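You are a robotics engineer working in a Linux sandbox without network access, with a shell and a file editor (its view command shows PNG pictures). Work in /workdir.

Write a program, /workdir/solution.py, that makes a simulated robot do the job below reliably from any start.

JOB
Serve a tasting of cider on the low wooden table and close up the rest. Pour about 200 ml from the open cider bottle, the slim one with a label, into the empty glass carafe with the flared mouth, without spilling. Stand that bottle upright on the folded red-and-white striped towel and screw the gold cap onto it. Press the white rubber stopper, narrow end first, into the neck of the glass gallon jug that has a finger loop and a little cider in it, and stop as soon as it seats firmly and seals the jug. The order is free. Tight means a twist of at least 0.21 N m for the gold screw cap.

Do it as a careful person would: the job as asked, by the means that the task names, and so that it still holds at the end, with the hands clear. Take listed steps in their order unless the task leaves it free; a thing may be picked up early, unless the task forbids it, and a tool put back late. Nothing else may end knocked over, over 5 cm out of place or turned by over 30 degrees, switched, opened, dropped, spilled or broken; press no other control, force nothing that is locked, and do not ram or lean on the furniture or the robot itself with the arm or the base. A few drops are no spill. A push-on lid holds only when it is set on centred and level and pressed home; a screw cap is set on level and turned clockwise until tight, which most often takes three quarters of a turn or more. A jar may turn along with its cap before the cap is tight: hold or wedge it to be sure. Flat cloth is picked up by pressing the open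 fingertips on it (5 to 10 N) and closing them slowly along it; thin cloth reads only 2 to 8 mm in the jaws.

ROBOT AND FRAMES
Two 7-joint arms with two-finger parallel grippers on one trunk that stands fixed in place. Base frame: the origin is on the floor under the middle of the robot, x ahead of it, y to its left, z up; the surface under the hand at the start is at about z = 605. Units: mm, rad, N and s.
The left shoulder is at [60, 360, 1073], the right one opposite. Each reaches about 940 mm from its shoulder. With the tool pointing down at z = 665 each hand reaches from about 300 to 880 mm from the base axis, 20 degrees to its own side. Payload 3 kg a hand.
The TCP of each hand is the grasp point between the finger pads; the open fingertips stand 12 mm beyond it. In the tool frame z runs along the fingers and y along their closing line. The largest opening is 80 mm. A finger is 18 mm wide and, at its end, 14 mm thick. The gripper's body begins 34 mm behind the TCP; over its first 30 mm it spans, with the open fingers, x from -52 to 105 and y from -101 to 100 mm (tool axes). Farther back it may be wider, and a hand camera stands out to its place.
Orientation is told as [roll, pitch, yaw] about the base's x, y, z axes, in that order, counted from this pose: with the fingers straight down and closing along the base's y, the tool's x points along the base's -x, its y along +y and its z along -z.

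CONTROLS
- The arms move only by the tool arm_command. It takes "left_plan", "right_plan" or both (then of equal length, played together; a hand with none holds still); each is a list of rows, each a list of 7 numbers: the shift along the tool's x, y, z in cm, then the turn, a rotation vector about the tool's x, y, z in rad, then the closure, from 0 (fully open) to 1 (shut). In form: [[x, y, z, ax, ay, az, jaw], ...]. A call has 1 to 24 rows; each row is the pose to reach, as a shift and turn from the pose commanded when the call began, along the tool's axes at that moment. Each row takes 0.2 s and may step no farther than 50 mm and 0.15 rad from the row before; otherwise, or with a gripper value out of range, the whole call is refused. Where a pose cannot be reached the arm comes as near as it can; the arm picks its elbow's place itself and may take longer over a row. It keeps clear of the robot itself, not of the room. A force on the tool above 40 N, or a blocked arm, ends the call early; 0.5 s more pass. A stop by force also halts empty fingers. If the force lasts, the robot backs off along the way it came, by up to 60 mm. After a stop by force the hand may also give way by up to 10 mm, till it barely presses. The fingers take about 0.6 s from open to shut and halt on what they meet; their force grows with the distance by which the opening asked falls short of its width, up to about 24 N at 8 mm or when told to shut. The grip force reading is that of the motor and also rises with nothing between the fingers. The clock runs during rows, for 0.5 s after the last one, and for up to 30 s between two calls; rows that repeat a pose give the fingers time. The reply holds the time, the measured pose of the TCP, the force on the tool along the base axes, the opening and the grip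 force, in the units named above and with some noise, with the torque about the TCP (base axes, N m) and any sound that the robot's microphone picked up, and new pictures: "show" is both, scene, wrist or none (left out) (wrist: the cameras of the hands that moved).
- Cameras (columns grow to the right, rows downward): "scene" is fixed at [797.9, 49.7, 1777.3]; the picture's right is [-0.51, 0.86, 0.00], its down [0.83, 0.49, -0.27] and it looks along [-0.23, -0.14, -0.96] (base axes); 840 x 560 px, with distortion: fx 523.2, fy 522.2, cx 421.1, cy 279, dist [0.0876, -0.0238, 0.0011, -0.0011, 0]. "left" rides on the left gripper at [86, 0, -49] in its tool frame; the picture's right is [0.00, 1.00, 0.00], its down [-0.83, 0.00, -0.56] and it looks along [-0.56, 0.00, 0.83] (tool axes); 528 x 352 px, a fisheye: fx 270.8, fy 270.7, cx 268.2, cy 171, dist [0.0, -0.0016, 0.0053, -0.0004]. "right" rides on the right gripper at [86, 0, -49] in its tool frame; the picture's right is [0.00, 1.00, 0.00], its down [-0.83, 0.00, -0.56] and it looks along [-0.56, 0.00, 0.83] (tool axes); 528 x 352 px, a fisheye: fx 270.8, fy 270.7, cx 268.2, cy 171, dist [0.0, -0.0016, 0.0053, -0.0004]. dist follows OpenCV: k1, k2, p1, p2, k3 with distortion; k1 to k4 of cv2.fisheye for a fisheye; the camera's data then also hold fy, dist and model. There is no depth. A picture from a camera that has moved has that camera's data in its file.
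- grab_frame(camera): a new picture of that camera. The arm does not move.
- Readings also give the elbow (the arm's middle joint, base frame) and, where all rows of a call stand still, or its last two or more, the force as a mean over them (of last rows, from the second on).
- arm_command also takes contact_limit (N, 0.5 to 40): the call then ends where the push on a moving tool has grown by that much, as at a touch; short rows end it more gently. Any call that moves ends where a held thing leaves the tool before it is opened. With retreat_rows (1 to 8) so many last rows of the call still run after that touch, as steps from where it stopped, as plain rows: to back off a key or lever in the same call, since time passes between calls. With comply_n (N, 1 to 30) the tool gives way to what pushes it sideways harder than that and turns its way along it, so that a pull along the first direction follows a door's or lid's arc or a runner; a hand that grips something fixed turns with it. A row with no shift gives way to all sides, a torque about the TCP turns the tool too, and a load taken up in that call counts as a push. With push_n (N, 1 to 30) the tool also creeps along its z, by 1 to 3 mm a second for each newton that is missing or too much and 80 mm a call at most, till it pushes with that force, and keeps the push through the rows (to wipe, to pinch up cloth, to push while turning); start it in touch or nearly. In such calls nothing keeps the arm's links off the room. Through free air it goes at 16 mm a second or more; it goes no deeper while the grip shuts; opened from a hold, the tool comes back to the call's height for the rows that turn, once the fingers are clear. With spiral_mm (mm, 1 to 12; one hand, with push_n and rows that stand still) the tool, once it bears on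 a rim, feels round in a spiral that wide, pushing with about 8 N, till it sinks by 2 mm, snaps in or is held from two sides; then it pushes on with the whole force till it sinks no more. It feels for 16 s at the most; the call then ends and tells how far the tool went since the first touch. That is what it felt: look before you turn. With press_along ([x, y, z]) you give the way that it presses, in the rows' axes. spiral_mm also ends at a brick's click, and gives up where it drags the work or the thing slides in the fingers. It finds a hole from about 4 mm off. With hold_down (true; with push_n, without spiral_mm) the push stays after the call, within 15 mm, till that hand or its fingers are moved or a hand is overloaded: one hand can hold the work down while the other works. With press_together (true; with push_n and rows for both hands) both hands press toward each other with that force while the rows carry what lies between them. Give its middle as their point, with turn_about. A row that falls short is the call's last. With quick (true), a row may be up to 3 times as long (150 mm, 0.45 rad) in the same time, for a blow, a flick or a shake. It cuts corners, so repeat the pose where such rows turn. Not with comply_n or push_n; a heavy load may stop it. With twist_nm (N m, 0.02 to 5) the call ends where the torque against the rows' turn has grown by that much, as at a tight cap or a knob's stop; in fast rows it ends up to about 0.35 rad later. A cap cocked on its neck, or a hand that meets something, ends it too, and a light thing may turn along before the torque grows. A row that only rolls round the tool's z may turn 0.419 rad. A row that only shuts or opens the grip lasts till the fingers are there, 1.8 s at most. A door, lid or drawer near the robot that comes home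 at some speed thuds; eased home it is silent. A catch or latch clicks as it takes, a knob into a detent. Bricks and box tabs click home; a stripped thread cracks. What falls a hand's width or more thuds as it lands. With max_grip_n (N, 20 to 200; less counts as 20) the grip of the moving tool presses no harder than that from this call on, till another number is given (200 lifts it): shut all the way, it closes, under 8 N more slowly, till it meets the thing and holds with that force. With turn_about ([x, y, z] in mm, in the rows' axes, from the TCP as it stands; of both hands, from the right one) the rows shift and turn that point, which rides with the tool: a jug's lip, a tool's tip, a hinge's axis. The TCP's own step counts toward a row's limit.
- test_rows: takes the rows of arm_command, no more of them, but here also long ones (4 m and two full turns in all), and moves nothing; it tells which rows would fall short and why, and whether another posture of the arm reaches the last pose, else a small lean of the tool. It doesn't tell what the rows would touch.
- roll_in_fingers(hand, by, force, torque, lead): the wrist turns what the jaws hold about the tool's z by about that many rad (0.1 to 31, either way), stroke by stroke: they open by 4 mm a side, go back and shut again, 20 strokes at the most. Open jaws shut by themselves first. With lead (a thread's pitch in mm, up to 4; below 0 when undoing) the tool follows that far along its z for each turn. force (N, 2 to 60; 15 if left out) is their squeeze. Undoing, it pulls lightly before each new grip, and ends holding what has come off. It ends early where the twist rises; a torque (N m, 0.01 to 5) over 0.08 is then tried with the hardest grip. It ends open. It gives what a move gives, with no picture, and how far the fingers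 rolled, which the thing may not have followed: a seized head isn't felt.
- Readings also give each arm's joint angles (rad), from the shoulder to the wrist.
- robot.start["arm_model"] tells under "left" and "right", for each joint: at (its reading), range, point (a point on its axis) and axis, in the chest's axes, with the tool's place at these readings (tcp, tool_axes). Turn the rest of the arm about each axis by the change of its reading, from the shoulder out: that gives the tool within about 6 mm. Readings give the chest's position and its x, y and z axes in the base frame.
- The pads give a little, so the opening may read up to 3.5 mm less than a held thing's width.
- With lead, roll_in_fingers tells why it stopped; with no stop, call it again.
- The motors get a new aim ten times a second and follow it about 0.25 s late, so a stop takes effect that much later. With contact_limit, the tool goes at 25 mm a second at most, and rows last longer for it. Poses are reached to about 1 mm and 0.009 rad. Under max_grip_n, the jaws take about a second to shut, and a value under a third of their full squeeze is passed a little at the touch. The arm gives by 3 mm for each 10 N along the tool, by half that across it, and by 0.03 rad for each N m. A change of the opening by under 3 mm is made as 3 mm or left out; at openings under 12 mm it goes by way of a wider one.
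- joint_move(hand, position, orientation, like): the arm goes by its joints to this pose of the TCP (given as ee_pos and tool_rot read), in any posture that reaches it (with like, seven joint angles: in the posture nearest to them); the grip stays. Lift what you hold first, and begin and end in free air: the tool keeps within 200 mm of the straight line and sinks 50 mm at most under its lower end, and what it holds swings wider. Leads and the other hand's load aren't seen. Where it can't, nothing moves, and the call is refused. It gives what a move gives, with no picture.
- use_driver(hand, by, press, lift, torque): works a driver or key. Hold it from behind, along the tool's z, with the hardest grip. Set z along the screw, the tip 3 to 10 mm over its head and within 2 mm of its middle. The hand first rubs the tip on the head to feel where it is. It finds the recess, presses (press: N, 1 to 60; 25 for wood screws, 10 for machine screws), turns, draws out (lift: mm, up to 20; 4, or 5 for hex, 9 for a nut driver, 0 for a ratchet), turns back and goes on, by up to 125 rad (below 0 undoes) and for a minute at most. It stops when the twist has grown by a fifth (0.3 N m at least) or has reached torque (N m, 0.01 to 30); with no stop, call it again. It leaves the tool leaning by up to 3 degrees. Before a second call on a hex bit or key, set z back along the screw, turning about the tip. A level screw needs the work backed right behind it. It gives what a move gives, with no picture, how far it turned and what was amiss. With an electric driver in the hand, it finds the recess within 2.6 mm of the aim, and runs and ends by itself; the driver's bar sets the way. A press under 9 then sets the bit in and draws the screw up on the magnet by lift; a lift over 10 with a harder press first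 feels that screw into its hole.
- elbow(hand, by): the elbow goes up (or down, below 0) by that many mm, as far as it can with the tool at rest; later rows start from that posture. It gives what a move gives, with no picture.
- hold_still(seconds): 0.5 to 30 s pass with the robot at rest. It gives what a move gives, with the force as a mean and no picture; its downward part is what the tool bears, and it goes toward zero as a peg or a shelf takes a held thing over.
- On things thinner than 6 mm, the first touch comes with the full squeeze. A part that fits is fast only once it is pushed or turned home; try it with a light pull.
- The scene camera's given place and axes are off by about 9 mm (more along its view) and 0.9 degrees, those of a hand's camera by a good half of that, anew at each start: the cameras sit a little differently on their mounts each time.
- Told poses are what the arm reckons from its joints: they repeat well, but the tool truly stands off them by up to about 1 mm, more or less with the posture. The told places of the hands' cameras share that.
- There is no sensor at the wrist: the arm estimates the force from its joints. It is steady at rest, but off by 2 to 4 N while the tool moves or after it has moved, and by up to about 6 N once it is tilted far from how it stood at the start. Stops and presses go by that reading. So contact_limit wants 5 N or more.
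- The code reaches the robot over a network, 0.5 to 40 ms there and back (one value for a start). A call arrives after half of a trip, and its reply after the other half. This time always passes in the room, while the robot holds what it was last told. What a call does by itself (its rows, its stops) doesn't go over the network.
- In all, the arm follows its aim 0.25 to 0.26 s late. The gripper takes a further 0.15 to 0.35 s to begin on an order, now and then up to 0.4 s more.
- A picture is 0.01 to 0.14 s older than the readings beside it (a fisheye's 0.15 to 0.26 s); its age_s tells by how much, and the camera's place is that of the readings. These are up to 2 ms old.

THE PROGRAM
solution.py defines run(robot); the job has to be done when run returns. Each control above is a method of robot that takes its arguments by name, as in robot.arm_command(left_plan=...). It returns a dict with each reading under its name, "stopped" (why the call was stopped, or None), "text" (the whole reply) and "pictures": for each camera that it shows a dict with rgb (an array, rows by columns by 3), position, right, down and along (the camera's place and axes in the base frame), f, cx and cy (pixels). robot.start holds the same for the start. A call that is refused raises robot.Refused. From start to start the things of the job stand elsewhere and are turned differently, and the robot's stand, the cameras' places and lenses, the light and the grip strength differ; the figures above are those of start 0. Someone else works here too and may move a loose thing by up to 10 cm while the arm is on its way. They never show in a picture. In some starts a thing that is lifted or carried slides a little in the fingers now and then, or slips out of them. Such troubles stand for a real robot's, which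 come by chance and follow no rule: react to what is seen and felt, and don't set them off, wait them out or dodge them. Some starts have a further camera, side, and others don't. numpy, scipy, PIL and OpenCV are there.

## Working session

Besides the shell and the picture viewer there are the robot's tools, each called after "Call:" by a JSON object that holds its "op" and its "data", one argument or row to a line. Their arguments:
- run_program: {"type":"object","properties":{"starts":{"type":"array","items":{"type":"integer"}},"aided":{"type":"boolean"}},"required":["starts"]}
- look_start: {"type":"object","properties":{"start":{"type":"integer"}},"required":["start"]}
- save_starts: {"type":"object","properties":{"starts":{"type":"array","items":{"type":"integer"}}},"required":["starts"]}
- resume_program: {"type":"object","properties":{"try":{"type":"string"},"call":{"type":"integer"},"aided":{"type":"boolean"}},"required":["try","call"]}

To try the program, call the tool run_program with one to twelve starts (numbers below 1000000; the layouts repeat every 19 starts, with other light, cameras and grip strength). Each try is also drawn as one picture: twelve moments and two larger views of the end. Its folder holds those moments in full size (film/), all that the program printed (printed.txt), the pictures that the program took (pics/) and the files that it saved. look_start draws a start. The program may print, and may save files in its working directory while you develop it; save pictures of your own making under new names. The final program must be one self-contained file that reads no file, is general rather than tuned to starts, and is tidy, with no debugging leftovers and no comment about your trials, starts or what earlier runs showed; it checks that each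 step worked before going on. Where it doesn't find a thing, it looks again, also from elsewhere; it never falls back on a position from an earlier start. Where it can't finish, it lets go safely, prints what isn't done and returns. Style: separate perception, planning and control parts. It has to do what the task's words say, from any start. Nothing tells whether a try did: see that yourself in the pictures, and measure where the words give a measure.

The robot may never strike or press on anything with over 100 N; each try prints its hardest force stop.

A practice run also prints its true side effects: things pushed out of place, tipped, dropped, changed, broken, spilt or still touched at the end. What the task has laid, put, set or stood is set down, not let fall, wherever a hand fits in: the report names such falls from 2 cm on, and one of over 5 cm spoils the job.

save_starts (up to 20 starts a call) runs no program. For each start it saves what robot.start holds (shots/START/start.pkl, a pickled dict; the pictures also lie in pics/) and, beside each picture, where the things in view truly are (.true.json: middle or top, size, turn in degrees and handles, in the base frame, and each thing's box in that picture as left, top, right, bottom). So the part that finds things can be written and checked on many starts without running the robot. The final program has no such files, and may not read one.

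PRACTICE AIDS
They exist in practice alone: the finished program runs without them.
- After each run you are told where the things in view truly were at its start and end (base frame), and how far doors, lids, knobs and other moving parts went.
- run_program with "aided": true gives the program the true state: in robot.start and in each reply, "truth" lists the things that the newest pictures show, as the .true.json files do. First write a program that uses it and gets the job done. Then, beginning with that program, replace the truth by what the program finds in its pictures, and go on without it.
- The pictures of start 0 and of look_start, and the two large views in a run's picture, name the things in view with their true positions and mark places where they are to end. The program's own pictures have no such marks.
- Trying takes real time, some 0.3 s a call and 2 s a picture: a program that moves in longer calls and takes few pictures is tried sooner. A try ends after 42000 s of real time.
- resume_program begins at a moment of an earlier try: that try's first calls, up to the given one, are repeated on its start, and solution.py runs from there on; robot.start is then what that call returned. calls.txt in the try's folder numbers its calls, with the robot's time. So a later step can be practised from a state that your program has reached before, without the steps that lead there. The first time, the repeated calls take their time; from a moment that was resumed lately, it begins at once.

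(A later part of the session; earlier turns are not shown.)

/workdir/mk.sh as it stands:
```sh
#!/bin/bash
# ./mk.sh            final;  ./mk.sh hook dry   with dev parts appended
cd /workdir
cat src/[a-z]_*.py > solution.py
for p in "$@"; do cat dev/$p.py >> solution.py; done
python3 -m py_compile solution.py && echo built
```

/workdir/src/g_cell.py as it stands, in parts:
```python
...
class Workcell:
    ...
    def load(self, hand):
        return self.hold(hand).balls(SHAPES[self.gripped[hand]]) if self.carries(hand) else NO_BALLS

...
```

Call:
{"op": "run_program", "data": {
  "starts": [310,211,215,231,232,208,209,115,238,239,240,241],
  "aided": true
}}

```text
start 310: the program ran to its end; ended at 367 s after 231 calls; force stops 0; side effects: none; picture: runs/037_start310/film.png
truly, at the start (base frame, mm): dry cider bottle middle [522.0, -32.0, 745.0], turned 92.0 degrees; carafe middle [564.0, -144.0, 730.0], turned -74.0 degrees; folded tea towel middle [595.0, 116.0, 613.0], turned 173.0 degrees; gallon jug with bung middle [549.0, -337.0, 757.0], turned -170.0 degrees
truly, at the end (base frame, mm): dry cider bottle middle [590.0, 121.0, 758.0], turned 96.0 degrees; carafe middle [564.0, -144.0, 730.0], turned -74.0 degrees; folded tea towel middle [597.0, 113.0, 612.0], turned 173.0 degrees; gallon jug with bung middle [549.0, -337.0, 757.0], turned -170.0 degrees; rubber bung middle [549.0, -337.0, 914.0], turned 62.0 degrees; gold screw cap middle [590.0, 121.0, 893.0], turned -105.0 degrees
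The carafe holds about 200 ml.

start 211: the program ran to its end; ended at 694 s after 459 calls; force stops 0; side effects: none; picture: runs/037_start211/film.png
truly, at the start (base frame, mm): dry cider bottle middle [483.0, 158.0, 745.0], turned -74.0 degrees; carafe middle [718.0, 41.0, 730.0], turned 93.0 degrees; folded tea towel middle [802.0, 236.0, 613.0], turned 172.0 degrees; gallon jug with bung middle [683.0, -247.0, 757.0], turned 39.0 degrees
truly, at the end (base frame, mm): dry cider bottle middle [797.0, 232.0, 758.0], turned -27.0 degrees; carafe middle [718.0, 41.0, 730.0], turned 93.0 degrees; folded tea towel middle [802.0, 236.0, 611.0], turned 172.0 degrees; gallon jug with bung middle [683.0, -247.0, 757.0], turned 39.0 degrees; rubber bung middle [683.0, -247.0, 914.0], turned -12.0 degrees; gold screw cap middle [797.0, 232.0, 893.0], turned -108.0 degrees
Starting afresh: the right hand met something on its way.
Starting afresh: the stopper slipped out of the fingers.
Starting afresh: the right hand met something on its way.
Starting afresh: the stopper slipped out of the fingers.
The carafe holds about 200 ml.
Starting afresh: the cap did not find the mouth of the bottle.

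start 215: the program ran to its end; ended at 452 s after 310 calls; force stops 0; side effects: none; picture: runs/037_start215/film.png
truly, at the start (base frame, mm): dry cider bottle middle [522.0, -32.0, 745.0], turned 92.0 degrees; carafe middle [564.0, -144.0, 730.0], turned -74.0 degrees; folded tea towel middle [595.0, 116.0, 613.0], turned 173.0 degrees; gallon jug with bung middle [549.0, -337.0, 757.0], turned -170.0 degrees
truly, at the end (base frame, mm): dry cider bottle middle [592.0, 124.0, 758.0], turned 94.0 degrees; carafe middle [564.0, -144.0, 730.0], turned -74.0 degrees; folded tea towel middle [598.0, 113.0, 611.0], turned 173.0 degrees; gallon jug with bung middle [549.0, -337.0, 757.0], turned -170.0 degrees; rubber bung middle [549.0, -337.0, 914.0], turned 62.0 degrees; gold screw cap middle [592.0, 124.0, 893.0], turned -106.0 degrees
The carafe holds about 200 ml.
Starting afresh: the cap did not find the mouth of the bottle.

start 231: the program ran to its end; ended at 471 s after 319 calls; force stops 0; side effects: none; picture: runs/037_start231/film.png
truly, at the start (base frame, mm): dry cider bottle middle [610.0, 247.0, 745.0], turned -122.0 degrees; carafe middle [637.0, -90.0, 730.0], turned 177.0 degrees; folded tea towel middle [836.0, 193.0, 613.0], turned 57.0 degrees; gallon jug with bung middle [648.0, -347.0, 757.0], turned 166.0 degrees
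truly, at the end (base frame, mm): dry cider bottle middle [833.0, 192.0, 758.0], turned -75.0 degrees; carafe middle [637.0, -90.0, 730.0], turned 177.0 degrees; folded tea towel middle [836.0, 193.0, 611.0], turned 57.0 degrees; gallon jug with bung middle [648.0, -347.0, 757.0], turned 166.0 degrees; rubber bung middle [648.0, -347.0, 914.0], turned 50.0 degrees; gold screw cap middle [833.0, 192.0, 893.0], turned -57.0 degrees
The carafe holds about 200 ml.
Starting afresh: the cap did not find the mouth of the bottle.

start 232: the program ran to its end; ended at 357 s after 247 calls; force stops 0; side effects: none; picture: runs/037_start232/film.png
truly, at the start (base frame, mm): dry cider bottle middle [562.0, 260.0, 745.0], turned 91.0 degrees; carafe middle [654.0, -3.0, 730.0], turned -159.0 degrees; folded tea towel middle [842.0, 209.0, 613.0], turned -68.0 degrees; gallon jug with bung middle [685.0, -188.0, 757.0], turned 107.0 degrees
truly, at the end (base frame, mm): dry cider bottle middle [837.0, 210.0, 758.0], turned 130.0 degrees; carafe middle [654.0, -3.0, 730.0], turned -159.0 degrees; folded tea towel middle [842.0, 209.0, 611.0], turned -68.0 degrees; gallon jug with bung middle [685.0, -188.0, 757.0], turned 107.0 degrees; rubber bung middle [685.0, -188.0, 914.0], turned 61.0 degrees; gold screw cap middle [837.0, 210.0, 893.0], turned 162.0 degrees
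The carafe holds about 200 ml.

start 208: the program ran to its end; ended at 478 s after 325 calls; force stops 0; side effects: none; picture: runs/037_start208/film.png
truly, at the start (base frame, mm): dry cider bottle middle [560.0, 209.0, 745.0], turned -3.0 degrees; carafe middle [627.0, 10.0, 730.0], turned 13.0 degrees; folded tea towel middle [762.0, 210.0, 613.0], turned 133.0 degrees; gallon jug with bung middle [626.0, -306.0, 757.0], turned 130.0 degrees
truly, at the end (base frame, mm): dry cider bottle middle [761.0, 212.0, 758.0], turned 46.0 degrees; carafe middle [627.0, 10.0, 730.0], turned 13.0 degrees; folded tea towel middle [762.0, 210.0, 611.0], turned 133.0 degrees; gallon jug with bung middle [626.0, -306.0, 757.0], turned 130.0 degrees; rubber bung middle [626.0, -306.0, 914.0], turned 51.0 degrees; gold screw cap middle [761.0, 212.0, 893.0], turned -100.0 degrees
The carafe holds about 200 ml.
Starting afresh: the cap did not find the mouth of the bottle.

start 209: the program ran to its end; ended at 529 s after 344 calls; force stops 0; side effects: none; picture: runs/037_start209/film.png
truly, at the start (base frame, mm): dry cider bottle middle [743.0, 27.0, 745.0], turned 164.0 degrees; carafe middle [627.0, -2.0, 730.0], turned 90.0 degrees; folded tea towel middle [810.0, 210.0, 613.0], turned -137.0 degrees; gallon jug with bung middle [466.0, -342.0, 757.0], turned 36.0 degrees
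truly, at the end (base frame, mm): dry cider bottle middle [804.0, 211.0, 758.0], turned -178.0 degrees; carafe middle [627.0, -2.0, 730.0], turned 90.0 degrees; folded tea towel middle [810.0, 210.0, 611.0], turned -137.0 degrees; gallon jug with bung middle [466.0, -342.0, 757.0], turned 35.0 degrees; rubber bung middle [466.0, -342.0, 914.0], turned -76.0 degrees; gold screw cap middle [804.0, 211.0, 893.0], turned 155.0 degrees
Starting afresh: the stopper slipped out of the fingers.
Starting afresh: the right hand met something on its way.
Starting afresh: the stopper slipped out of the fingers.
The carafe holds about 200 ml.

start 115: the program ran to its end; ended at 475 s after 316 calls; force stops 0; side effects: none; picture: runs/037_start115/film.png
truly, at the start (base frame, mm): dry cider bottle middle [569.0, -49.0, 745.0], turned -141.0 degrees; carafe middle [734.0, -54.0, 730.0], turned -167.0 degrees; folded tea towel middle [737.0, 258.0, 613.0], turned 96.0 degrees; gallon jug with bung middle [441.0, -334.0, 757.0], turned 56.0 degrees
truly, at the end (base frame, mm): dry cider bottle middle [733.0, 253.0, 758.0], turned -92.0 degrees; carafe middle [734.0, -54.0, 730.0], turned -167.0 degrees; folded tea towel middle [737.0, 258.0, 611.0], turned 96.0 degrees; gallon jug with bung middle [441.0, -334.0, 757.0], turned 56.0 degrees; rubber bung middle [441.0, -334.0, 914.0], turned 60.0 degrees; gold screw cap middle [733.0, 253.0, 893.0], turned -112.0 degrees
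The carafe holds about 200 ml.
Starting afresh: the cap did not find the mouth of the bottle.

start 238: the program ran to its end; ended at 482 s after 324 calls; force stops 0; side effects: none; picture: runs/037_start238/film.png
truly, at the start (base frame, mm): dry cider bottle middle [468.0, 199.0, 745.0], turned -60.0 degrees; carafe middle [572.0, 57.0, 730.0], turned 96.0 degrees; folded tea towel middle [786.0, 260.0, 613.0], turned 78.0 degrees; gallon jug with bung middle [614.0, -291.0, 757.0], turned -117.0 degrees
truly, at the end (base frame, mm): dry cider bottle middle [783.0, 259.0, 757.0], turned -2.0 degrees; carafe middle [572.0, 57.0, 730.0], turned 96.0 degrees; folded tea towel middle [786.0, 260.0, 611.0], turned 78.0 degrees; gallon jug with bung middle [614.0, -291.0, 757.0], turned -117.0 degrees; rubber bung middle [614.0, -291.0, 914.0], turned 51.0 degrees; gold screw cap middle [783.0, 259.0, 893.0], turned -125.0 degrees
The carafe holds about 200 ml.
Starting afresh: the cap did not find the mouth of the bottle.

start 239: the program ran to its end; ended at 477 s after 323 calls; force stops 0; side effects: none; picture: runs/037_start239/film.png
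truly, at the start (base frame, mm): dry cider bottle middle [436.0, 132.0, 745.0], turned -92.0 degrees; carafe middle [557.0, -63.0, 730.0], turned 8.0 degrees; folded tea towel middle [715.0, 235.0, 613.0], turned 143.0 degrees; gallon jug with bung middle [503.0, -257.0, 757.0], turned -177.0 degrees
truly, at the end (base frame, mm): dry cider bottle middle [712.0, 233.0, 758.0], turned -3.0 degrees; carafe middle [557.0, -63.0, 730.0], turned 8.0 degrees; folded tea towel middle [715.0, 235.0, 612.0], turned 143.0 degrees; gallon jug with bung middle [503.0, -257.0, 757.0], turned -177.0 degrees; rubber bung middle [503.0, -257.0, 914.0], turned 80.0 degrees; gold screw cap middle [712.0, 233.0, 893.0], turned -141.0 degrees
The carafe holds about 200 ml.
Starting afresh: the cap did not find the mouth of the bottle.

start 240: the program ran to its end; ended at 383 s after 250 calls; force stops 0; side effects: none; picture: runs/037_start240/film.png
truly, at the start (base frame, mm): dry cider bottle middle [600.0, 53.0, 745.0], turned -27.0 degrees; carafe middle [726.0, -8.0, 730.0], turned 99.0 degrees; folded tea towel middle [765.0, 173.0, 613.0], turned -85.0 degrees; gallon jug with bung middle [666.0, -247.0, 757.0], turned 69.0 degrees
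truly, at the end (base frame, mm): dry cider bottle middle [761.0, 172.0, 758.0], turned -16.0 degrees; carafe middle [726.0, -8.0, 730.0], turned 99.0 degrees; folded tea towel middle [765.0, 173.0, 611.0], turned -85.0 degrees; gallon jug with bung middle [666.0, -247.0, 757.0], turned 69.0 degrees; rubber bung middle [666.0, -247.0, 914.0], turned 50.0 degrees; gold screw cap middle [761.0, 172.0, 893.0], turned 132.0 degrees
The carafe holds about 200 ml.

start 241: the program ran to its end; ended at 360 s after 249 calls; force stops 0; side effects: none; picture: runs/037_start241/film.png
truly, at the start (base frame, mm): dry cider bottle middle [419.0, 205.0, 745.0], turned 73.0 degrees; carafe middle [578.0, 87.0, 730.0], turned 25.0 degrees; folded tea towel middle [702.0, 287.0, 613.0], turned -39.0 degrees; gallon jug with bung middle [547.0, -111.0, 757.0], turned -20.0 degrees
truly, at the end (base frame, mm): dry cider bottle middle [702.0, 285.0, 757.0], turned 102.0 degrees; carafe middle [578.0, 87.0, 730.0], turned 25.0 degrees; folded tea towel middle [702.0, 287.0, 611.0], turned -39.0 degrees; gallon jug with bung middle [547.0, -111.0, 757.0], turned -20.0 degrees; gold screw cap middle [702.0, 285.0, 893.0], turned 117.0 degrees; rubber bung middle [547.0, -111.0, 914.0], turned 79.0 degrees
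The carafe holds about 200 ml.
```

```bash
cd /workdir; for s in 310 211 215 231 232 208 209 115 238 239 240 241; do echo == $s; sed -n '/DEV aim/,/cap_bottle  cpu/p' runs/037_start$s/trace.txt | grep "DEV aim\|feel_for\|closure_in_f\|regrip_cap\|SQUARED\|!! set\|roll_in\|TRUE hold cap\|TRUE cap\|closure_att" | sed 's/STOP.*HEARD//; s/np.float64//; s/cpu.*//' | cut -c1-170; done
```

```text
== 310
[ 273.0 #201] DEV aim off cap 5
[ 297.0 #209] arm_command feel_for_mouth<set_on_mouth<cap_bottle  None [589.6 122.5 747.9] [593.9 118.2 904. ] {}
[ 297.0 #210] closure_in_fingers ('cap', (-2.8), 4) 
[ 297.0 #211] TRUE hold cap [-1.  -0.1  4. ] tilt 7 z [889.0, 911.0]
[ 297.0 #211] SQUARED [([591.0, 120.0, 761.0], 1), ([593.0, 118.0, 900.0], 7)]
[ 342.7 #213] roll_in_fingers screw_tight<cap_bottle  None [589.3 122.9 747.8] [591.7 119.3 902.3] {'fingers rolled': 1.449, 'strokes': 3}
[ 344.2 #214] regrip_cap 31.4 
== 211
[ 495.7 #342] DEV aim off cap -7
[ 522.3 #352] closure_in_fingers ('cap', (-0.3), 12) 
[ 522.3 #352] !! set_on_mouth the cap did not find the mouth of the bottle
[ 522.3 #354] closure_in_fingers ('cap', (-0.3), 12) 
[ 563.6 #374] TRUE cap [552. 136. 892.] -> [466. -53. 613.] tilt 0 [605.0, 621.0] tcp [571. 194. 955.] [ 558. -345. 1124.] view<review<take_bottle<stand_for_capping<cap_b
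[ 583.5 #393] closure_attitude ('cap', array([466.2 , -52.5 , 612.75]), array([ 0., -4.]), 0.74) 
[ 586.9 #396] closure_attitude ('cap', array([467.7 , -54.5 , 612.75]), array([ 0., 11.]), 0.73) 
[ 596.4 #404] TRUE hold cap [-1.4  0.9  6.4] tilt 0 z [655.0, 671.0]
[ 607.0 #412] TRUE hold cap [-1.7  1.9  8.5] tilt 0 z [929.0, 945.0]
[ 613.6 #418] TRUE hold cap [-2.9 -0.2  7.9] tilt 0 z [928.0, 945.0]
[ 628.8 #426] arm_command feel_for_mouth<set_on_mouth<cap_bottle  None [561.1 136.2 735.3] [563.4 131.5 891.6] {}
[ 628.8 #428] SQUARED [([561.0, 133.0, 745.0], 0), ([561.0, 133.0, 883.0], 0)]
[ 654.1 #429] roll_in_fingers screw_tight<cap_bottle  None [561.1 136.2 735.4] [561.6 132.4 888.5] {'fingers rolled': 4.259, 'strokes': 4}
[ 656.1 #430] regrip_cap 31.3 
== 215
[ 274.9 #206] DEV aim off cap 7
[ 301.3 #216] TRUE hold cap [-1.1  0.   6.3] tilt 19 z [892.0, 922.0]
[ 301.3 #216] closure_in_fingers ('cap', (-0.8), 16) 
[ 301.3 #216] !! set_on_mouth the cap did not find the mouth of the bottle
[ 301.3 #218] closure_in_fingers ('cap', (-0.8), 16) 
[ 344.2 #238] TRUE cap [600. 120. 907.] -> [427. -53. 613.] tilt 0 [605.0, 621.0] tcp [562. 173. 968.] [ 557. -345. 1124.] view<review<take_bottle<stand_for_capping<cap_b
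[ 366.1 #260] closure_attitude ('cap', array([428.2 , -53.5 , 612.75]), array([0., 8.]), 0.7) 
[ 369.3 #263] closure_attitude ('cap', array([428.2 , -54.5 , 612.75]), array([0., 4.]), 0.71) 
[ 376.6 #268] TRUE hold cap [-0.6 -0.2  6.7] tilt 0 z [655.0, 671.0]
[ 402.3 #291] SQUARED [([592.0, 123.0, 761.0], 1), ([593.0, 122.0, 899.0], 1)]
[ 428.7 #292] roll_in_fingers screw_tight<cap_bottle  None [590.2 125.3 748.2] [593.  122.6 901.2] {'fingers rolled': 4.782, 'strokes': 4}
[ 430.4 #293] regrip_cap 31.5 
== 231
[ 285.8 #204] DEV aim off cap -7
[ 312.8 #214] closure_in_fingers ('cap', (-0.3), 4) 
[ 312.8 #214] !! set_on_mouth the cap did not find the mouth of the bottle
[ 354.8 #236] TRUE cap [554. 130. 893.] -> [471. -50. 613.] tilt 0 [605.0, 621.0] tcp [538. 190. 955.] [ 557. -346. 1124.] view<review<take_bottle<stand_for_capping<cap_b
[ 375.3 #255] closure_attitude ('cap', array([472.  , -49.8 , 612.75]), array([  0., -11.]), 0.75) 
[ 378.5 #258] closure_attitude ('cap', array([472.  , -50.8 , 612.75]), array([0., 4.]), 0.73) 
[ 385.6 #263] TRUE hold cap [-0.2 -0.3  6.2] tilt 0 z [655.0, 671.0]
[ 412.9 #287] SQUARED [([560.0, 134.0, 745.0], 0), ([560.0, 134.0, 883.0], 0)]
[ 430.6 #288] roll_in_fingers screw_tight<cap_bottle  None [558.6 137.5 734.4] [560.  134.3 888.1] {'fingers rolled': 4.59, 'strokes': 3}
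[ 432.1 #289] regrip_cap 31.1 
== 232
[ 275.9 #204] DEV aim off cap -7
[ 296.7 #212] arm_command feel_for_mouth<set_on_mouth<cap_bottle  None [557.2 134.1 735.1] [557.5 131.4 889.5] {}
[ 296.7 #214] SQUARED [([558.0, 132.0, 745.0], 0), ([558.0, 131.0, 883.0], 0)]
[ 314.9 #215] roll_in_fingers screw_tight<cap_bottle  None [557.1 134.1 735. ] [558.  131.7 886.6] {'fingers rolled': 3.962, 'strokes': 3}
[ 316.6 #216] regrip_cap 31.6 
== 208
[ 280.8 #202] DEV aim off cap 5
[ 307.8 #212] closure_in_fingers ('cap', (-1.8), 4) 
[ 307.8 #212] !! set_on_mouth the cap did not find the mouth of the bottle
[ 307.8 #214] closure_in_fingers ('cap', (-1.8), 4) 
[ 353.6 #238] TRUE cap [567. 131. 893.] -> [ 424. -140.  613.] tilt 0 [605.0, 621.0] tcp [539. 191. 826.] [ 557. -345. 1124.] view<review<take_bottle<stand_for_capping<ca
[ 372.9 #256] closure_attitude ('cap', array([ 424.  , -139.8 ,  612.75]), array([ 0., -4.]), 0.69) 
[ 376.1 #259] closure_attitude ('cap', array([ 424.  , -140.8 ,  612.75]), array([0., 4.]), 0.71) 
[ 386.6 #267] TRUE hold cap [ 0.5 -0.3  6.1] tilt 0 z [654.0, 671.0]
[ 419.1 #291] arm_command feel_for_mouth<set_on_mouth<cap_bottle  None [558.9 134.4 735. ] [559.8 131.9 889.8] {}
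[ 419.1 #293] SQUARED [([559.0, 133.0, 745.0], 0), ([559.0, 132.0, 883.0], 0)]
[ 437.5 #294] roll_in_fingers screw_tight<cap_bottle  None [558.9 134.4 735. ] [559.3 132.4 886.9] {'fingers rolled': 4.59, 'strokes': 3}
[ 439.2 #295] regrip_cap 31.5 
== 209
[ 432.6 #297] DEV aim off cap 3.5
[ 439.2 #303] TRUE hold cap [ 0.9 -0.1  9.9] tilt 0 z [885.0, 901.0]
[ 439.2 #303] closure_in_fingers ('cap', (2.7), 0) 
[ 448.3 #304] arm_command feel_for_mouth<set_on_mouth<cap_bottle  None [558.  134.2 734.8] [560.5 132.3 896.1] {}
[ 448.3 #305] closure_in_fingers ('cap', (2.2), 12) 
[ 455.4 #308] regrip_cap 31.8 
[ 462.1 #311] regrip_cap 31.5 
[ 462.1 #312] TRUE hold cap [-1.8 -0.   6.2] tilt 0 z [875.0, 891.0]
[ 462.1 #312] SQUARED [([559.0, 132.0, 745.0], 0), ([559.0, 132.0, 883.0], 0)]
[ 489.7 #313] roll_in_fingers screw_tight<cap_bottle  None [558.  134.1 734.6] [559.6 132.3 887.2] {'fingers rolled': 4.136, 'strokes': 4}
[ 491.2 #314] regrip_cap 31.5 
== 115
[ 275.9 #200] DEV aim off cap 7
[ 300.9 #207] closure_in_fingers ('cap', (-0.8), 12) 
[ 300.9 #207] !! set_on_mouth the cap did not find the mouth of the bottle
[ 300.9 #209] closure_in_fingers ('cap', (-0.8), 12) 
[ 339.8 #227] TRUE cap [564. 134. 891.] -> [557. -94. 613.] tilt 0 [605.0, 621.0] tcp [539. 191. 955.] [ 557. -345. 1124.] view<review<take_bottle<stand_for_capping<cap_b
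[ 359.9 #246] closure_attitude ('cap', array([557.7 , -94.1 , 612.75]), array([  0., -11.]), 0.71) 
[ 363.2 #249] closure_attitude ('cap', array([557.7 , -95.1 , 612.75]), array([0., 0.]), 0.7) 
[ 372.4 #257] TRUE hold cap [-0.1  0.5  7.8] tilt 0 z [654.0, 670.0]
[ 417.4 #284] SQUARED [([559.0, 133.0, 745.0], 0), ([558.0, 132.0, 883.0], 0)]
[ 435.9 #285] roll_in_fingers screw_tight<cap_bottle  None [557.6 136.2 735.4] [556.7 131.6 885.4] {'fingers rolled': 4.59, 'strokes': 3}
[ 437.4 #286] regrip_cap 31.3 
== 238
[ 286.6 #206] DEV aim off cap 7
[ 313.6 #216] !! set_on_mouth the cap did not find the mouth of the bottle
[ 362.8 #243] TRUE cap [562. 228. 893.] -> [516. -96. 613.] tilt 0 [605.0, 621.0] tcp [537. 281. 826.] [ 557. -345. 1124.] view<review<take_bottle<stand_for_capping<cap_b
[ 380.9 #259] closure_attitude ('cap', array([516.2 , -95.4 , 612.75]), array([0., 0.]), 0.65) 
[ 384.2 #262] closure_attitude ('cap', array([516.7 , -95.4 , 612.75]), array([0., 8.]), 0.7) 
[ 391.5 #267] TRUE hold cap [ 1.7 -0.2  6.6] tilt 0 z [655.0, 671.0]
[ 425.1 #291] arm_command feel_for_mouth<set_on_mouth<cap_bottle  None [557.2 227.  735.4] [558.  223.6 889.6] {}
[ 425.1 #293] SQUARED [([558.0, 224.0, 745.0], 0), ([558.0, 224.0, 883.0], 0)]
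[ 442.8 #294] roll_in_fingers screw_tight<cap_bottle  None [557.1 226.9 735.3] [557.7 223.8 887.3] {'fingers rolled': 4.538, 'strokes': 3}
[ 444.4 #295] regrip_cap 31.3 
== 239
[ 286.3 #205] DEV aim off cap -7
[ 310.3 #213] arm_command feel_for_mouth<set_on_mouth<cap_bottle  None [559.8  89.  734.9] [556.   86.2 894. ] {}
[ 310.3 #214] closure_in_fingers ('cap', (-0.3), 16) 
[ 310.3 #214] !! set_on_mouth the cap did not find the mouth of the bottle
[ 310.3 #216] closure_in_fingers ('cap', (-0.3), 16) 
[ 354.7 #237] TRUE cap [557.  87. 889.] -> [378.   1. 613.] tilt 0 [605.0, 621.0] tcp [548. 149. 956.] [ 557. -345. 1124.] view<review<take_bottle<stand_for_capping<cap_b
[ 377.8 #258] closure_attitude ('cap', array([379.3 ,   0.9 , 612.75]), array([ 0., -4.]), 0.69) 
[ 381.2 #261] closure_attitude ('cap', array([378.3 ,  -0.1 , 612.75]), array([ 0., -4.]), 0.7) 
[ 390.9 #269] TRUE hold cap [-0.7  1.   6.5] tilt 0 z [655.0, 671.0]
[ 405.6 #281] TRUE hold cap [-2.5 -0.7  6.2] tilt 0 z [929.0, 945.0]
[ 416.7 #290] SQUARED [([560.0, 86.0, 745.0], 0), ([560.0, 86.0, 883.0], 0)]
[ 435.1 #291] roll_in_fingers screw_tight<cap_bottle  None [559.8  88.4 735.3] [560.9  85.4 887.2] {'fingers rolled': 3.944, 'strokes': 3}
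[ 436.6 #292] regrip_cap 31.4 
== 240
[ 288.1 #203] DEV aim off cap -7
[ 308.6 #208] arm_command feel_for_mouth<set_on_mouth<cap_bottle  None [558.5  89.4 734.9] [556.1  87.  892.5] {}
[ 308.6 #209] closure_in_fingers ('cap', (0.2), 12) 
[ 316.0 #212] regrip_cap 31.7 
[ 324.6 #217] regrip_cap 31.6 
[ 324.6 #218] TRUE hold cap [3.5 0.  6.4] tilt 0 z [875.0, 891.0]
[ 324.6 #218] SQUARED [([559.0, 88.0, 745.0], 0), ([559.0, 88.0, 883.0], 0)]
[ 342.5 #219] roll_in_fingers screw_tight<cap_bottle  None [558.1  89.2 734.9] [557.8  87.8 886.7] {'fingers rolled': 3.962, 'strokes': 3}
[ 344.1 #220] regrip_cap 31.4 
== 241
[ 284.1 #211] DEV aim off cap 3.5
[ 296.1 #217] arm_command feel_for_mouth<set_on_mouth<cap_bottle  None [557.2 224.3 734.8] [559.9 221.2 890.2] {}
[ 296.1 #219] SQUARED [([559.0, 221.0, 745.0], 0), ([559.0, 221.0, 883.0], 0)]
[ 323.4 #220] roll_in_fingers screw_tight<cap_bottle  None [556.9 224.8 734.8] [557.9 222.3 887. ] {'fingers rolled': 4.73, 'strokes': 4}
[ 324.9 #221] regrip_cap 31.2 
```

```bash
cd /workdir; ./mk.sh; cp solution.py dev/solution_v6.py; rm -rf dev/src_v6; cp -r src dev/src_v6; awk 'length>120' solution.py; cat dev/ends.py dev/measure.py dev/wet.json; python3 dev/ends.py 035_start308 035_start309 035_start311; python3 dev/measure.py 035_start308 035_start309 035_start311
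```

```text
built
import sys,numpy as np
from PIL import Image
Image.fromarray(np.vstack([np.array(Image.open(f'/workdir/runs/{r}/film.png').convert('RGB'))[600:] for r in sys.argv[1:]])).save('/tmp/ends.png')
exec(open('/workdir/dev/wet.py').read())
def parts(walls, empty_walls):
    heights, (near, far) = WALL_HEIGHTS, walls - empty_walls
    exposure = np.median(near[:10], 0)
    amber, shade = (near - exposure) @ [1, 0, -1], -(far - exposure).mean(1)
    peak = np.argmax(amber - 0.008 * np.maximum(heights - CARAFE_FLOOR, 0))
    rising = (heights < heights[peak]) & (amber > 0.06) & (amber < 0.3)
    if amber[peak] < 0.3 or rising.sum() < 3: return None
    floor = np.polyfit(amber[rising], heights[rising], 1)[1]
    level = steepest_drop(amber, heights[peak], heights[peak] + 14)
    return np.array([floor,heights[peak],level,steepest_drop(shade, level - 6, level + 6),amber[peak]])
out=[]
for run in sys.argv[1:]:
    d=dataset(run); c=d['found']; v0=View(d['empty'],*d['cal']); e=carafe_walls(v0,c); print(run,c-d['true'],np.linalg.norm(v0.eye[:2]-c)); T=[];V=[]
    for i,(p,t) in enumerate(zip(d['pics'],d['t'])):
        v=View(p,*d['cal']); w=carafe_walls(v,c); T.append(t); V.append(cider_in_carafe(w,e))
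        if i>len(d['t'])-6: print(round(t,1),round(V[-1]),parts(w,e),np.round(trend(T[-7:],V[-7:]),1))
    print([round(x) for x in V if x>1])
    c=d['true']; m=v.project(at_height(c,TABLE_Z+22)); h=int(16500/np.linalg.norm(v.eye-at_height(c,630))); x0,y0=int(m[0]-h),int(m[1]-h); K=640/(2*h)
    im=cv2.resize(np.pad(v.picture['rgb'],((100,100),(100,100),(0,0)))[y0+100:y0+100+2*h,x0+100:x0+100+2*h],(640,640),interpolation=cv2.INTER_CUBIC)
    flip=v.axes[2,1]>0
    if flip: im=np.ascontiguousarray(im[::-1,::-1])
    b=np.arctan2(*(v.eye[:2]-c)[::-1])
    for a,hs,col in((0,(0,8,30,35,40,45),(255,0,255)),(np.pi+.5,(30,35,40,45),(0,90,255))):
        for hh in hs:
            p=(v.project(at_height(c,TABLE_Z+hh)+46.4*heading(np.array(b+a)))-[x0,y0]+.5)*K
            if flip: p=640-p
            cv2.line(im,(int(p[0]-8),int(p[1])),(int(p[0]+8),int(p[1])),col,1); cv2.putText(im,str(hh),(int(p[0]+10),int(p[1]+4)),0,.45,col,1)
    out.append(label(im,run))
while len(out)%2: out.append(out[0]*0)
Image.fromarray(np.vstack([np.hstack(out[i:i+2]) for i in range(0,len(out),2)])).save('/tmp/m.png')
{"032_start302": [512, 45], "032_start303": [627, 10], "034_start304": [627, -2], "034_start305": [734, -54], "034_start306": [718, 41], "034_start307": [637, -90], "035_start308": [654, -3], "035_start309": [669, 16], "035_start310": [564, -144], "035_start311": [544, 9]}035_start308 [0. 0.] 329.2149776034254
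223.0 160 [ 5.7  24.5  28.5  34.5   0.96] [172.4  14.6]
223.7 170 [ 5.7  26.5  32.   33.    1.01] [177.7  13.5]
224.5 174 [ 5.78 26.5  32.   35.    0.99] [179.    9.7]
225.3 214 [ 5.67 28.   38.5  37.    1.03] [195.7  11. ]
228.3 194 [ 5.67 29.   35.   38.    1.03] [206.2   7.1]
[11, 19, 74, 87, 107, 106, 121, 152, 149, 172, 160, 170, 174, 214, 194]
035_start309 [-0.5  -1.25] 270.9537800424709
217.1 162 [ 6.14 25.   30.   34.    0.88] [159.8  12. ]
217.9 183 [ 6.11 27.   34.5  35.5   0.95] [173.   12.1]
218.8 178 [ 6.15 29.5  34.   34.5   1.  ] [183.4  12.6]
219.6 185 [ 6.18 28.5  33.5  38.    0.99] [189.9  11.7]
222.7 197 [ 6.16 32.   36.5  38.    1.05] [207.3   8.6]
[7, 36, 63, 87, 116, 119, 135, 132, 146, 162, 183, 178, 185, 197]
035_start311 [ 1.25 -0.5 ] 271.5432145033215
211.4 165 [ 5.74 26.   30.5  33.5   1.  ] [172.    8.9]
212.2 185 [ 5.78 25.5  36.5  32.    0.95] [177.8   7.2]
213.0 172 [ 5.63 27.   32.5  33.    1.01] [178.5   5.8]
213.8 208 [ 5.69 28.5  38.   39.    1.05] [195.8   9.8]
216.9 206 [ 5.82 30.   37.5  39.    1.08] [211.7   7.2]
[9, 47, 68, 112, 117, 115, 144, 154, 150, 159, 167, 165, 185, 172, 208, 206]
```

View /tmp/ends.png

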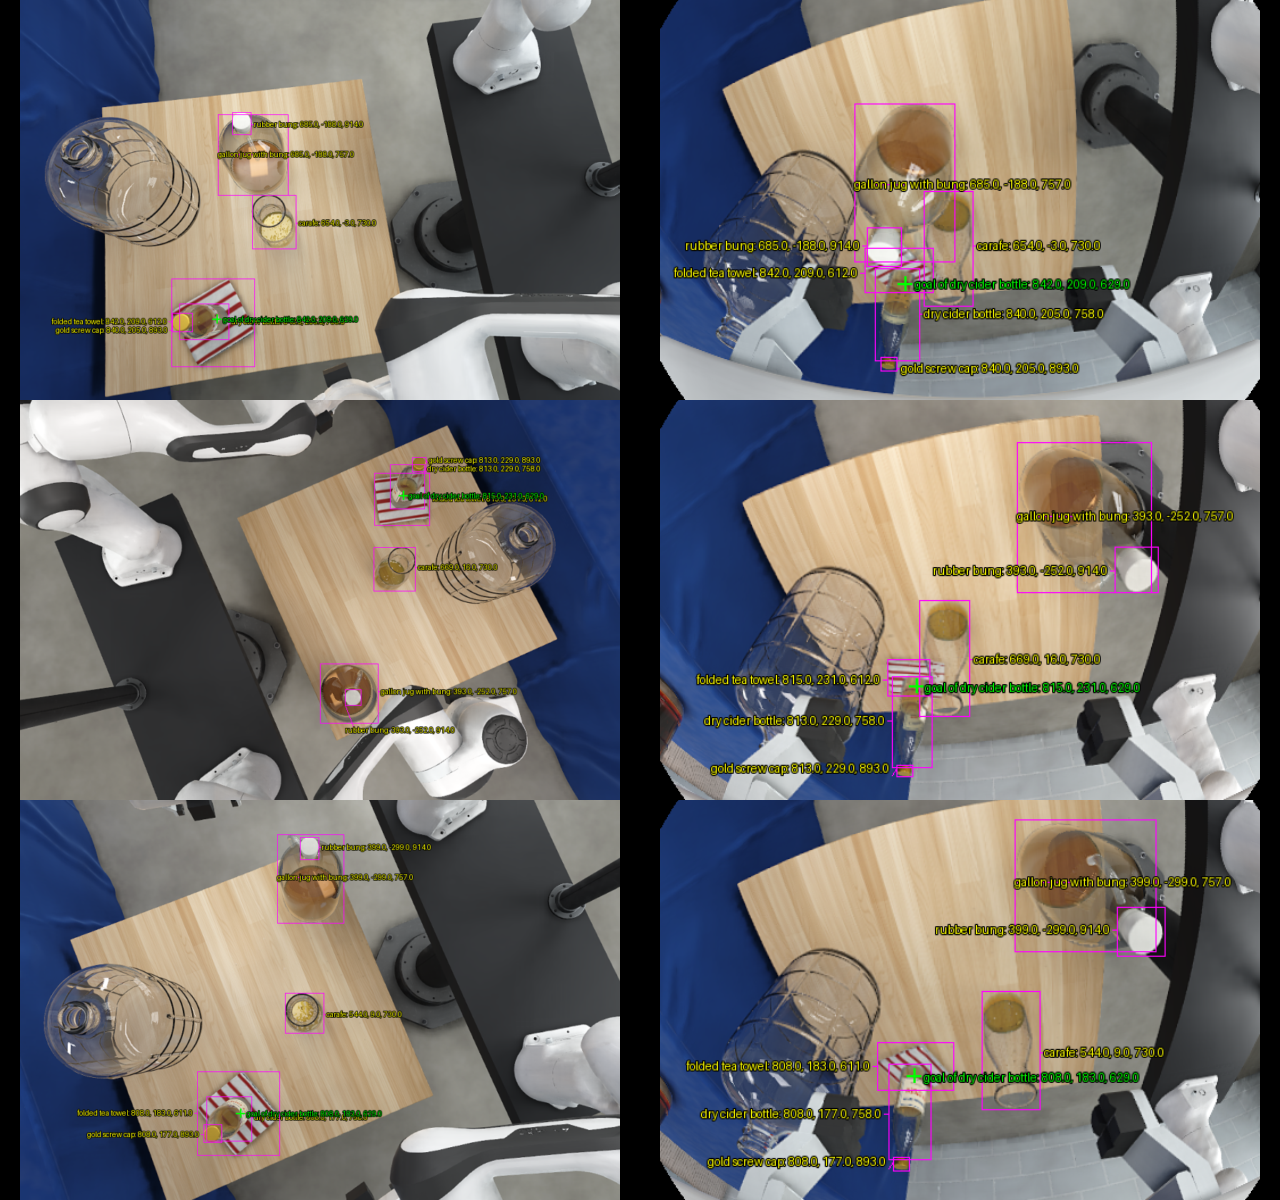

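View /tmp/m.png

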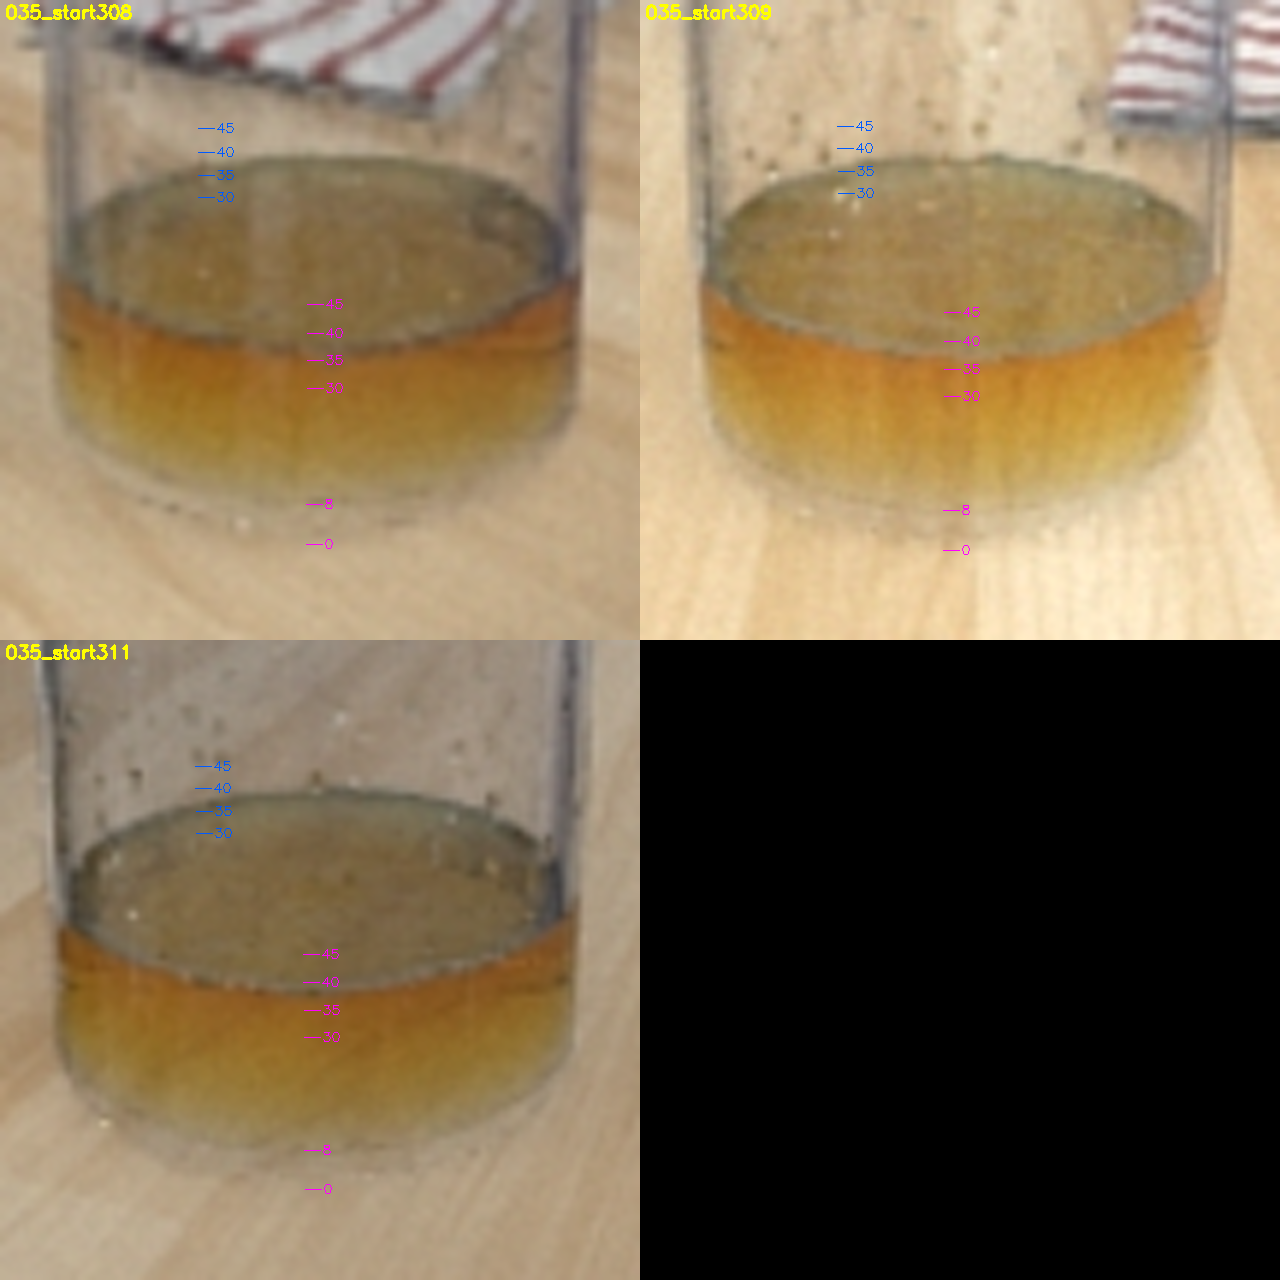

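Call:
{"op": "run_program", "data": {
  "starts": [312,313,314,315]
}}

```text
start 312: the program ran to its end; ended at 397 s after 309 calls; force stops 0; side effects: none; picture: runs/038_start312/film.png
truly, at the start (base frame, mm): dry cider bottle middle [524.0, 179.0, 745.0], turned 33.0 degrees; carafe middle [654.0, -63.0, 730.0], turned 6.0 degrees; folded tea towel middle [775.0, 272.0, 613.0], turned 170.0 degrees; gallon jug with bung middle [719.0, -329.0, 757.0], turned -4.0 degrees
truly, at the end (base frame, mm): dry cider bottle middle [769.0, 275.0, 758.0], turned 74.0 degrees; carafe middle [654.0, -63.0, 730.0], turned 6.0 degrees; folded tea towel middle [775.0, 272.0, 611.0], turned 170.0 degrees; gallon jug with bung middle [719.0, -329.0, 757.0], turned -4.0 degrees; rubber bung middle [719.0, -329.0, 914.0], turned 0.0 degrees; gold screw cap middle [769.0, 275.0, 893.0], turned 115.0 degrees
Starting afresh: the bottle did not stay in place.
The carafe holds about 198 ml.

start 313: the program ran to its end; ended at 355 s after 272 calls; force stops 0; side effects: none; picture: runs/038_start313/film.png
truly, at the start (base frame, mm): dry cider bottle middle [406.0, 62.0, 745.0], turned 168.0 degrees; carafe middle [655.0, -104.0, 730.0], turned -38.0 degrees; folded tea towel middle [778.0, 193.0, 613.0], turned -170.0 degrees; gallon jug with bung middle [620.0, -404.0, 757.0], turned 75.0 degrees
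truly, at the end (base frame, mm): dry cider bottle middle [776.0, 192.0, 758.0], turned -131.0 degrees; carafe middle [655.0, -104.0, 730.0], turned -38.0 degrees; folded tea towel middle [778.0, 193.0, 611.0], turned -170.0 degrees; gallon jug with bung middle [620.0, -404.0, 757.0], turned 75.0 degrees; rubber bung middle [620.0, -404.0, 914.0], turned 30.0 degrees; gold screw cap middle [776.0, 192.0, 893.0], turned 130.0 degrees
The carafe holds about 217 ml.

start 314: the program ran to its end; ended at 365 s after 279 calls; force stops 0; side effects: none; picture: runs/038_start314/film.png
truly, at the start (base frame, mm): dry cider bottle middle [468.0, 199.0, 745.0], turned -60.0 degrees; carafe middle [572.0, 57.0, 730.0], turned 96.0 degrees; folded tea towel middle [786.0, 260.0, 613.0], turned 78.0 degrees; gallon jug with bung middle [614.0, -291.0, 757.0], turned -117.0 degrees
truly, at the end (base frame, mm): dry cider bottle middle [781.0, 262.0, 758.0], turned -19.0 degrees; carafe middle [572.0, 57.0, 730.0], turned 96.0 degrees; folded tea towel middle [786.0, 260.0, 612.0], turned 78.0 degrees; gallon jug with bung middle [614.0, -291.0, 757.0], turned -117.0 degrees; rubber bung middle [614.0, -291.0, 914.0], turned 52.0 degrees; gold screw cap middle [781.0, 262.0, 894.0], turned -142.0 degrees
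The carafe holds about 202 ml.

start 315: the program ran to its end; ended at 390 s after 284 calls; force stops 0; side effects: none; picture: runs/038_start315/film.png
truly, at the start (base frame, mm): dry cider bottle middle [436.0, 132.0, 745.0], turned -92.0 degrees; carafe middle [557.0, -63.0, 730.0], turned 8.0 degrees; folded tea towel middle [715.0, 235.0, 613.0], turned 143.0 degrees; gallon jug with bung middle [503.0, -257.0, 757.0], turned -177.0 degrees
truly, at the end (base frame, mm): dry cider bottle middle [714.0, 232.0, 758.0], turned -65.0 degrees; carafe middle [557.0, -63.0, 730.0], turned 8.0 degrees; folded tea towel middle [715.0, 235.0, 612.0], turned 143.0 degrees; gallon jug with bung middle [503.0, -257.0, 757.0], turned -177.0 degrees; rubber bung middle [503.0, -257.0, 914.0], turned 81.0 degrees; gold screw cap middle [714.0, 232.0, 894.0], turned 135.0 degrees
The carafe holds about 192 ml.
```

```bash
cd /workdir; python3 - <<'EOF'
import json
w=json.load(open('dev/wet.json')); w.update({'038_start312':[654,-63],'038_start313':[655,-104],'038_start314':[572,57],'038_start315':[557,-63]}); json.dump(w,open('dev/wet.json','w'))
EOF
R="038_start312 038_start313 038_start314 038_start315"; python3 dev/ends.py $R; python3 dev/measure.py $R
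```

```text
038_start312 [-0.25 -0.75] 273.63251823361026
248.7 169 [ 6.04 25.5  29.5  28.5   0.85] [176.   12.9]
249.5 170 [ 6.19 28.   32.   34.5   0.93] [179.4  11.2]
250.3 184 [ 6.21 27.   33.5  37.5   0.89] [184.1   9.2]
251.2 211 [ 5.43 31.5  37.5  40.    0.98] [199.9  11. ]
254.3 198 [ 6.14 30.5  36.5  38.5   0.95] [206.5   5.8]
[16, 42, 40, 80, 106, 99, 113, 117, 135, 139, 168, 167, 169, 170, 184, 211, 198]
038_start313 [ 0.25 -1.5 ] 317.3588512591401
210.6 184 [ 5.82 31.   35.   34.5   0.97] [183.6   8. ]
211.3 177 [ 5.92 28.5  35.   32.    0.94] [184.8   7.1]
212.1 184 [ 5.79 28.5  34.   36.    0.93] [188.    6.5]
212.8 216 [ 5.86 33.   38.5  41.5   1.02] [201.5   8.6]
215.6 217 [ 5.87 33.   39.   41.5   1.03] [220.7   7.8]
[6, 19, 49, 82, 102, 84, 106, 125, 116, 121, 151, 154, 153, 165, 166, 183, 184, 177, 184, 216, 217]
038_start314 [-0.75  0.  ] 278.69622881057296
211.6 170 [ 6.18 25.   32.5  33.5   0.91] [167.5  13.4]
212.4 177 [ 6.16 29.   34.   34.    1.04] [176.2  12.3]
213.2 182 [ 6.05 30.5  35.5  33.5   1.07] [185.   12.3]
214.0 195 [ 6.18 29.5  35.   39.5   1.04] [193.9  11.7]
217.0 202 [ 6.14 32.5  37.   39.    1.1 ] [210.    8.2]
[6, 36, 131, 80, 97, 119, 121, 137, 149, 147, 170, 177, 182, 195, 202]
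038_start315 [ 0.25 -0.75] 277.0482606456836
226.2 154 [ 6.83 26.   31.5  30.5   0.86] [159.1  13.7]
227.0 172 [ 6.69 27.5  32.   36.5   0.89] [170.5  13.7]
227.8 178 [ 6.71 28.   33.5  36.5   0.89] [180.8  13.8]
228.7 192 [ 6.64 31.5  37.   36.5   0.94] [192.3  13.5]
231.7 193 [ 6.62 30.5  36.   38.5   0.95] [205.7   8.6]
[6, 46, 39, 72, 83, 103, 110, 127, 124, 163, 154, 172, 178, 192, 193]
```

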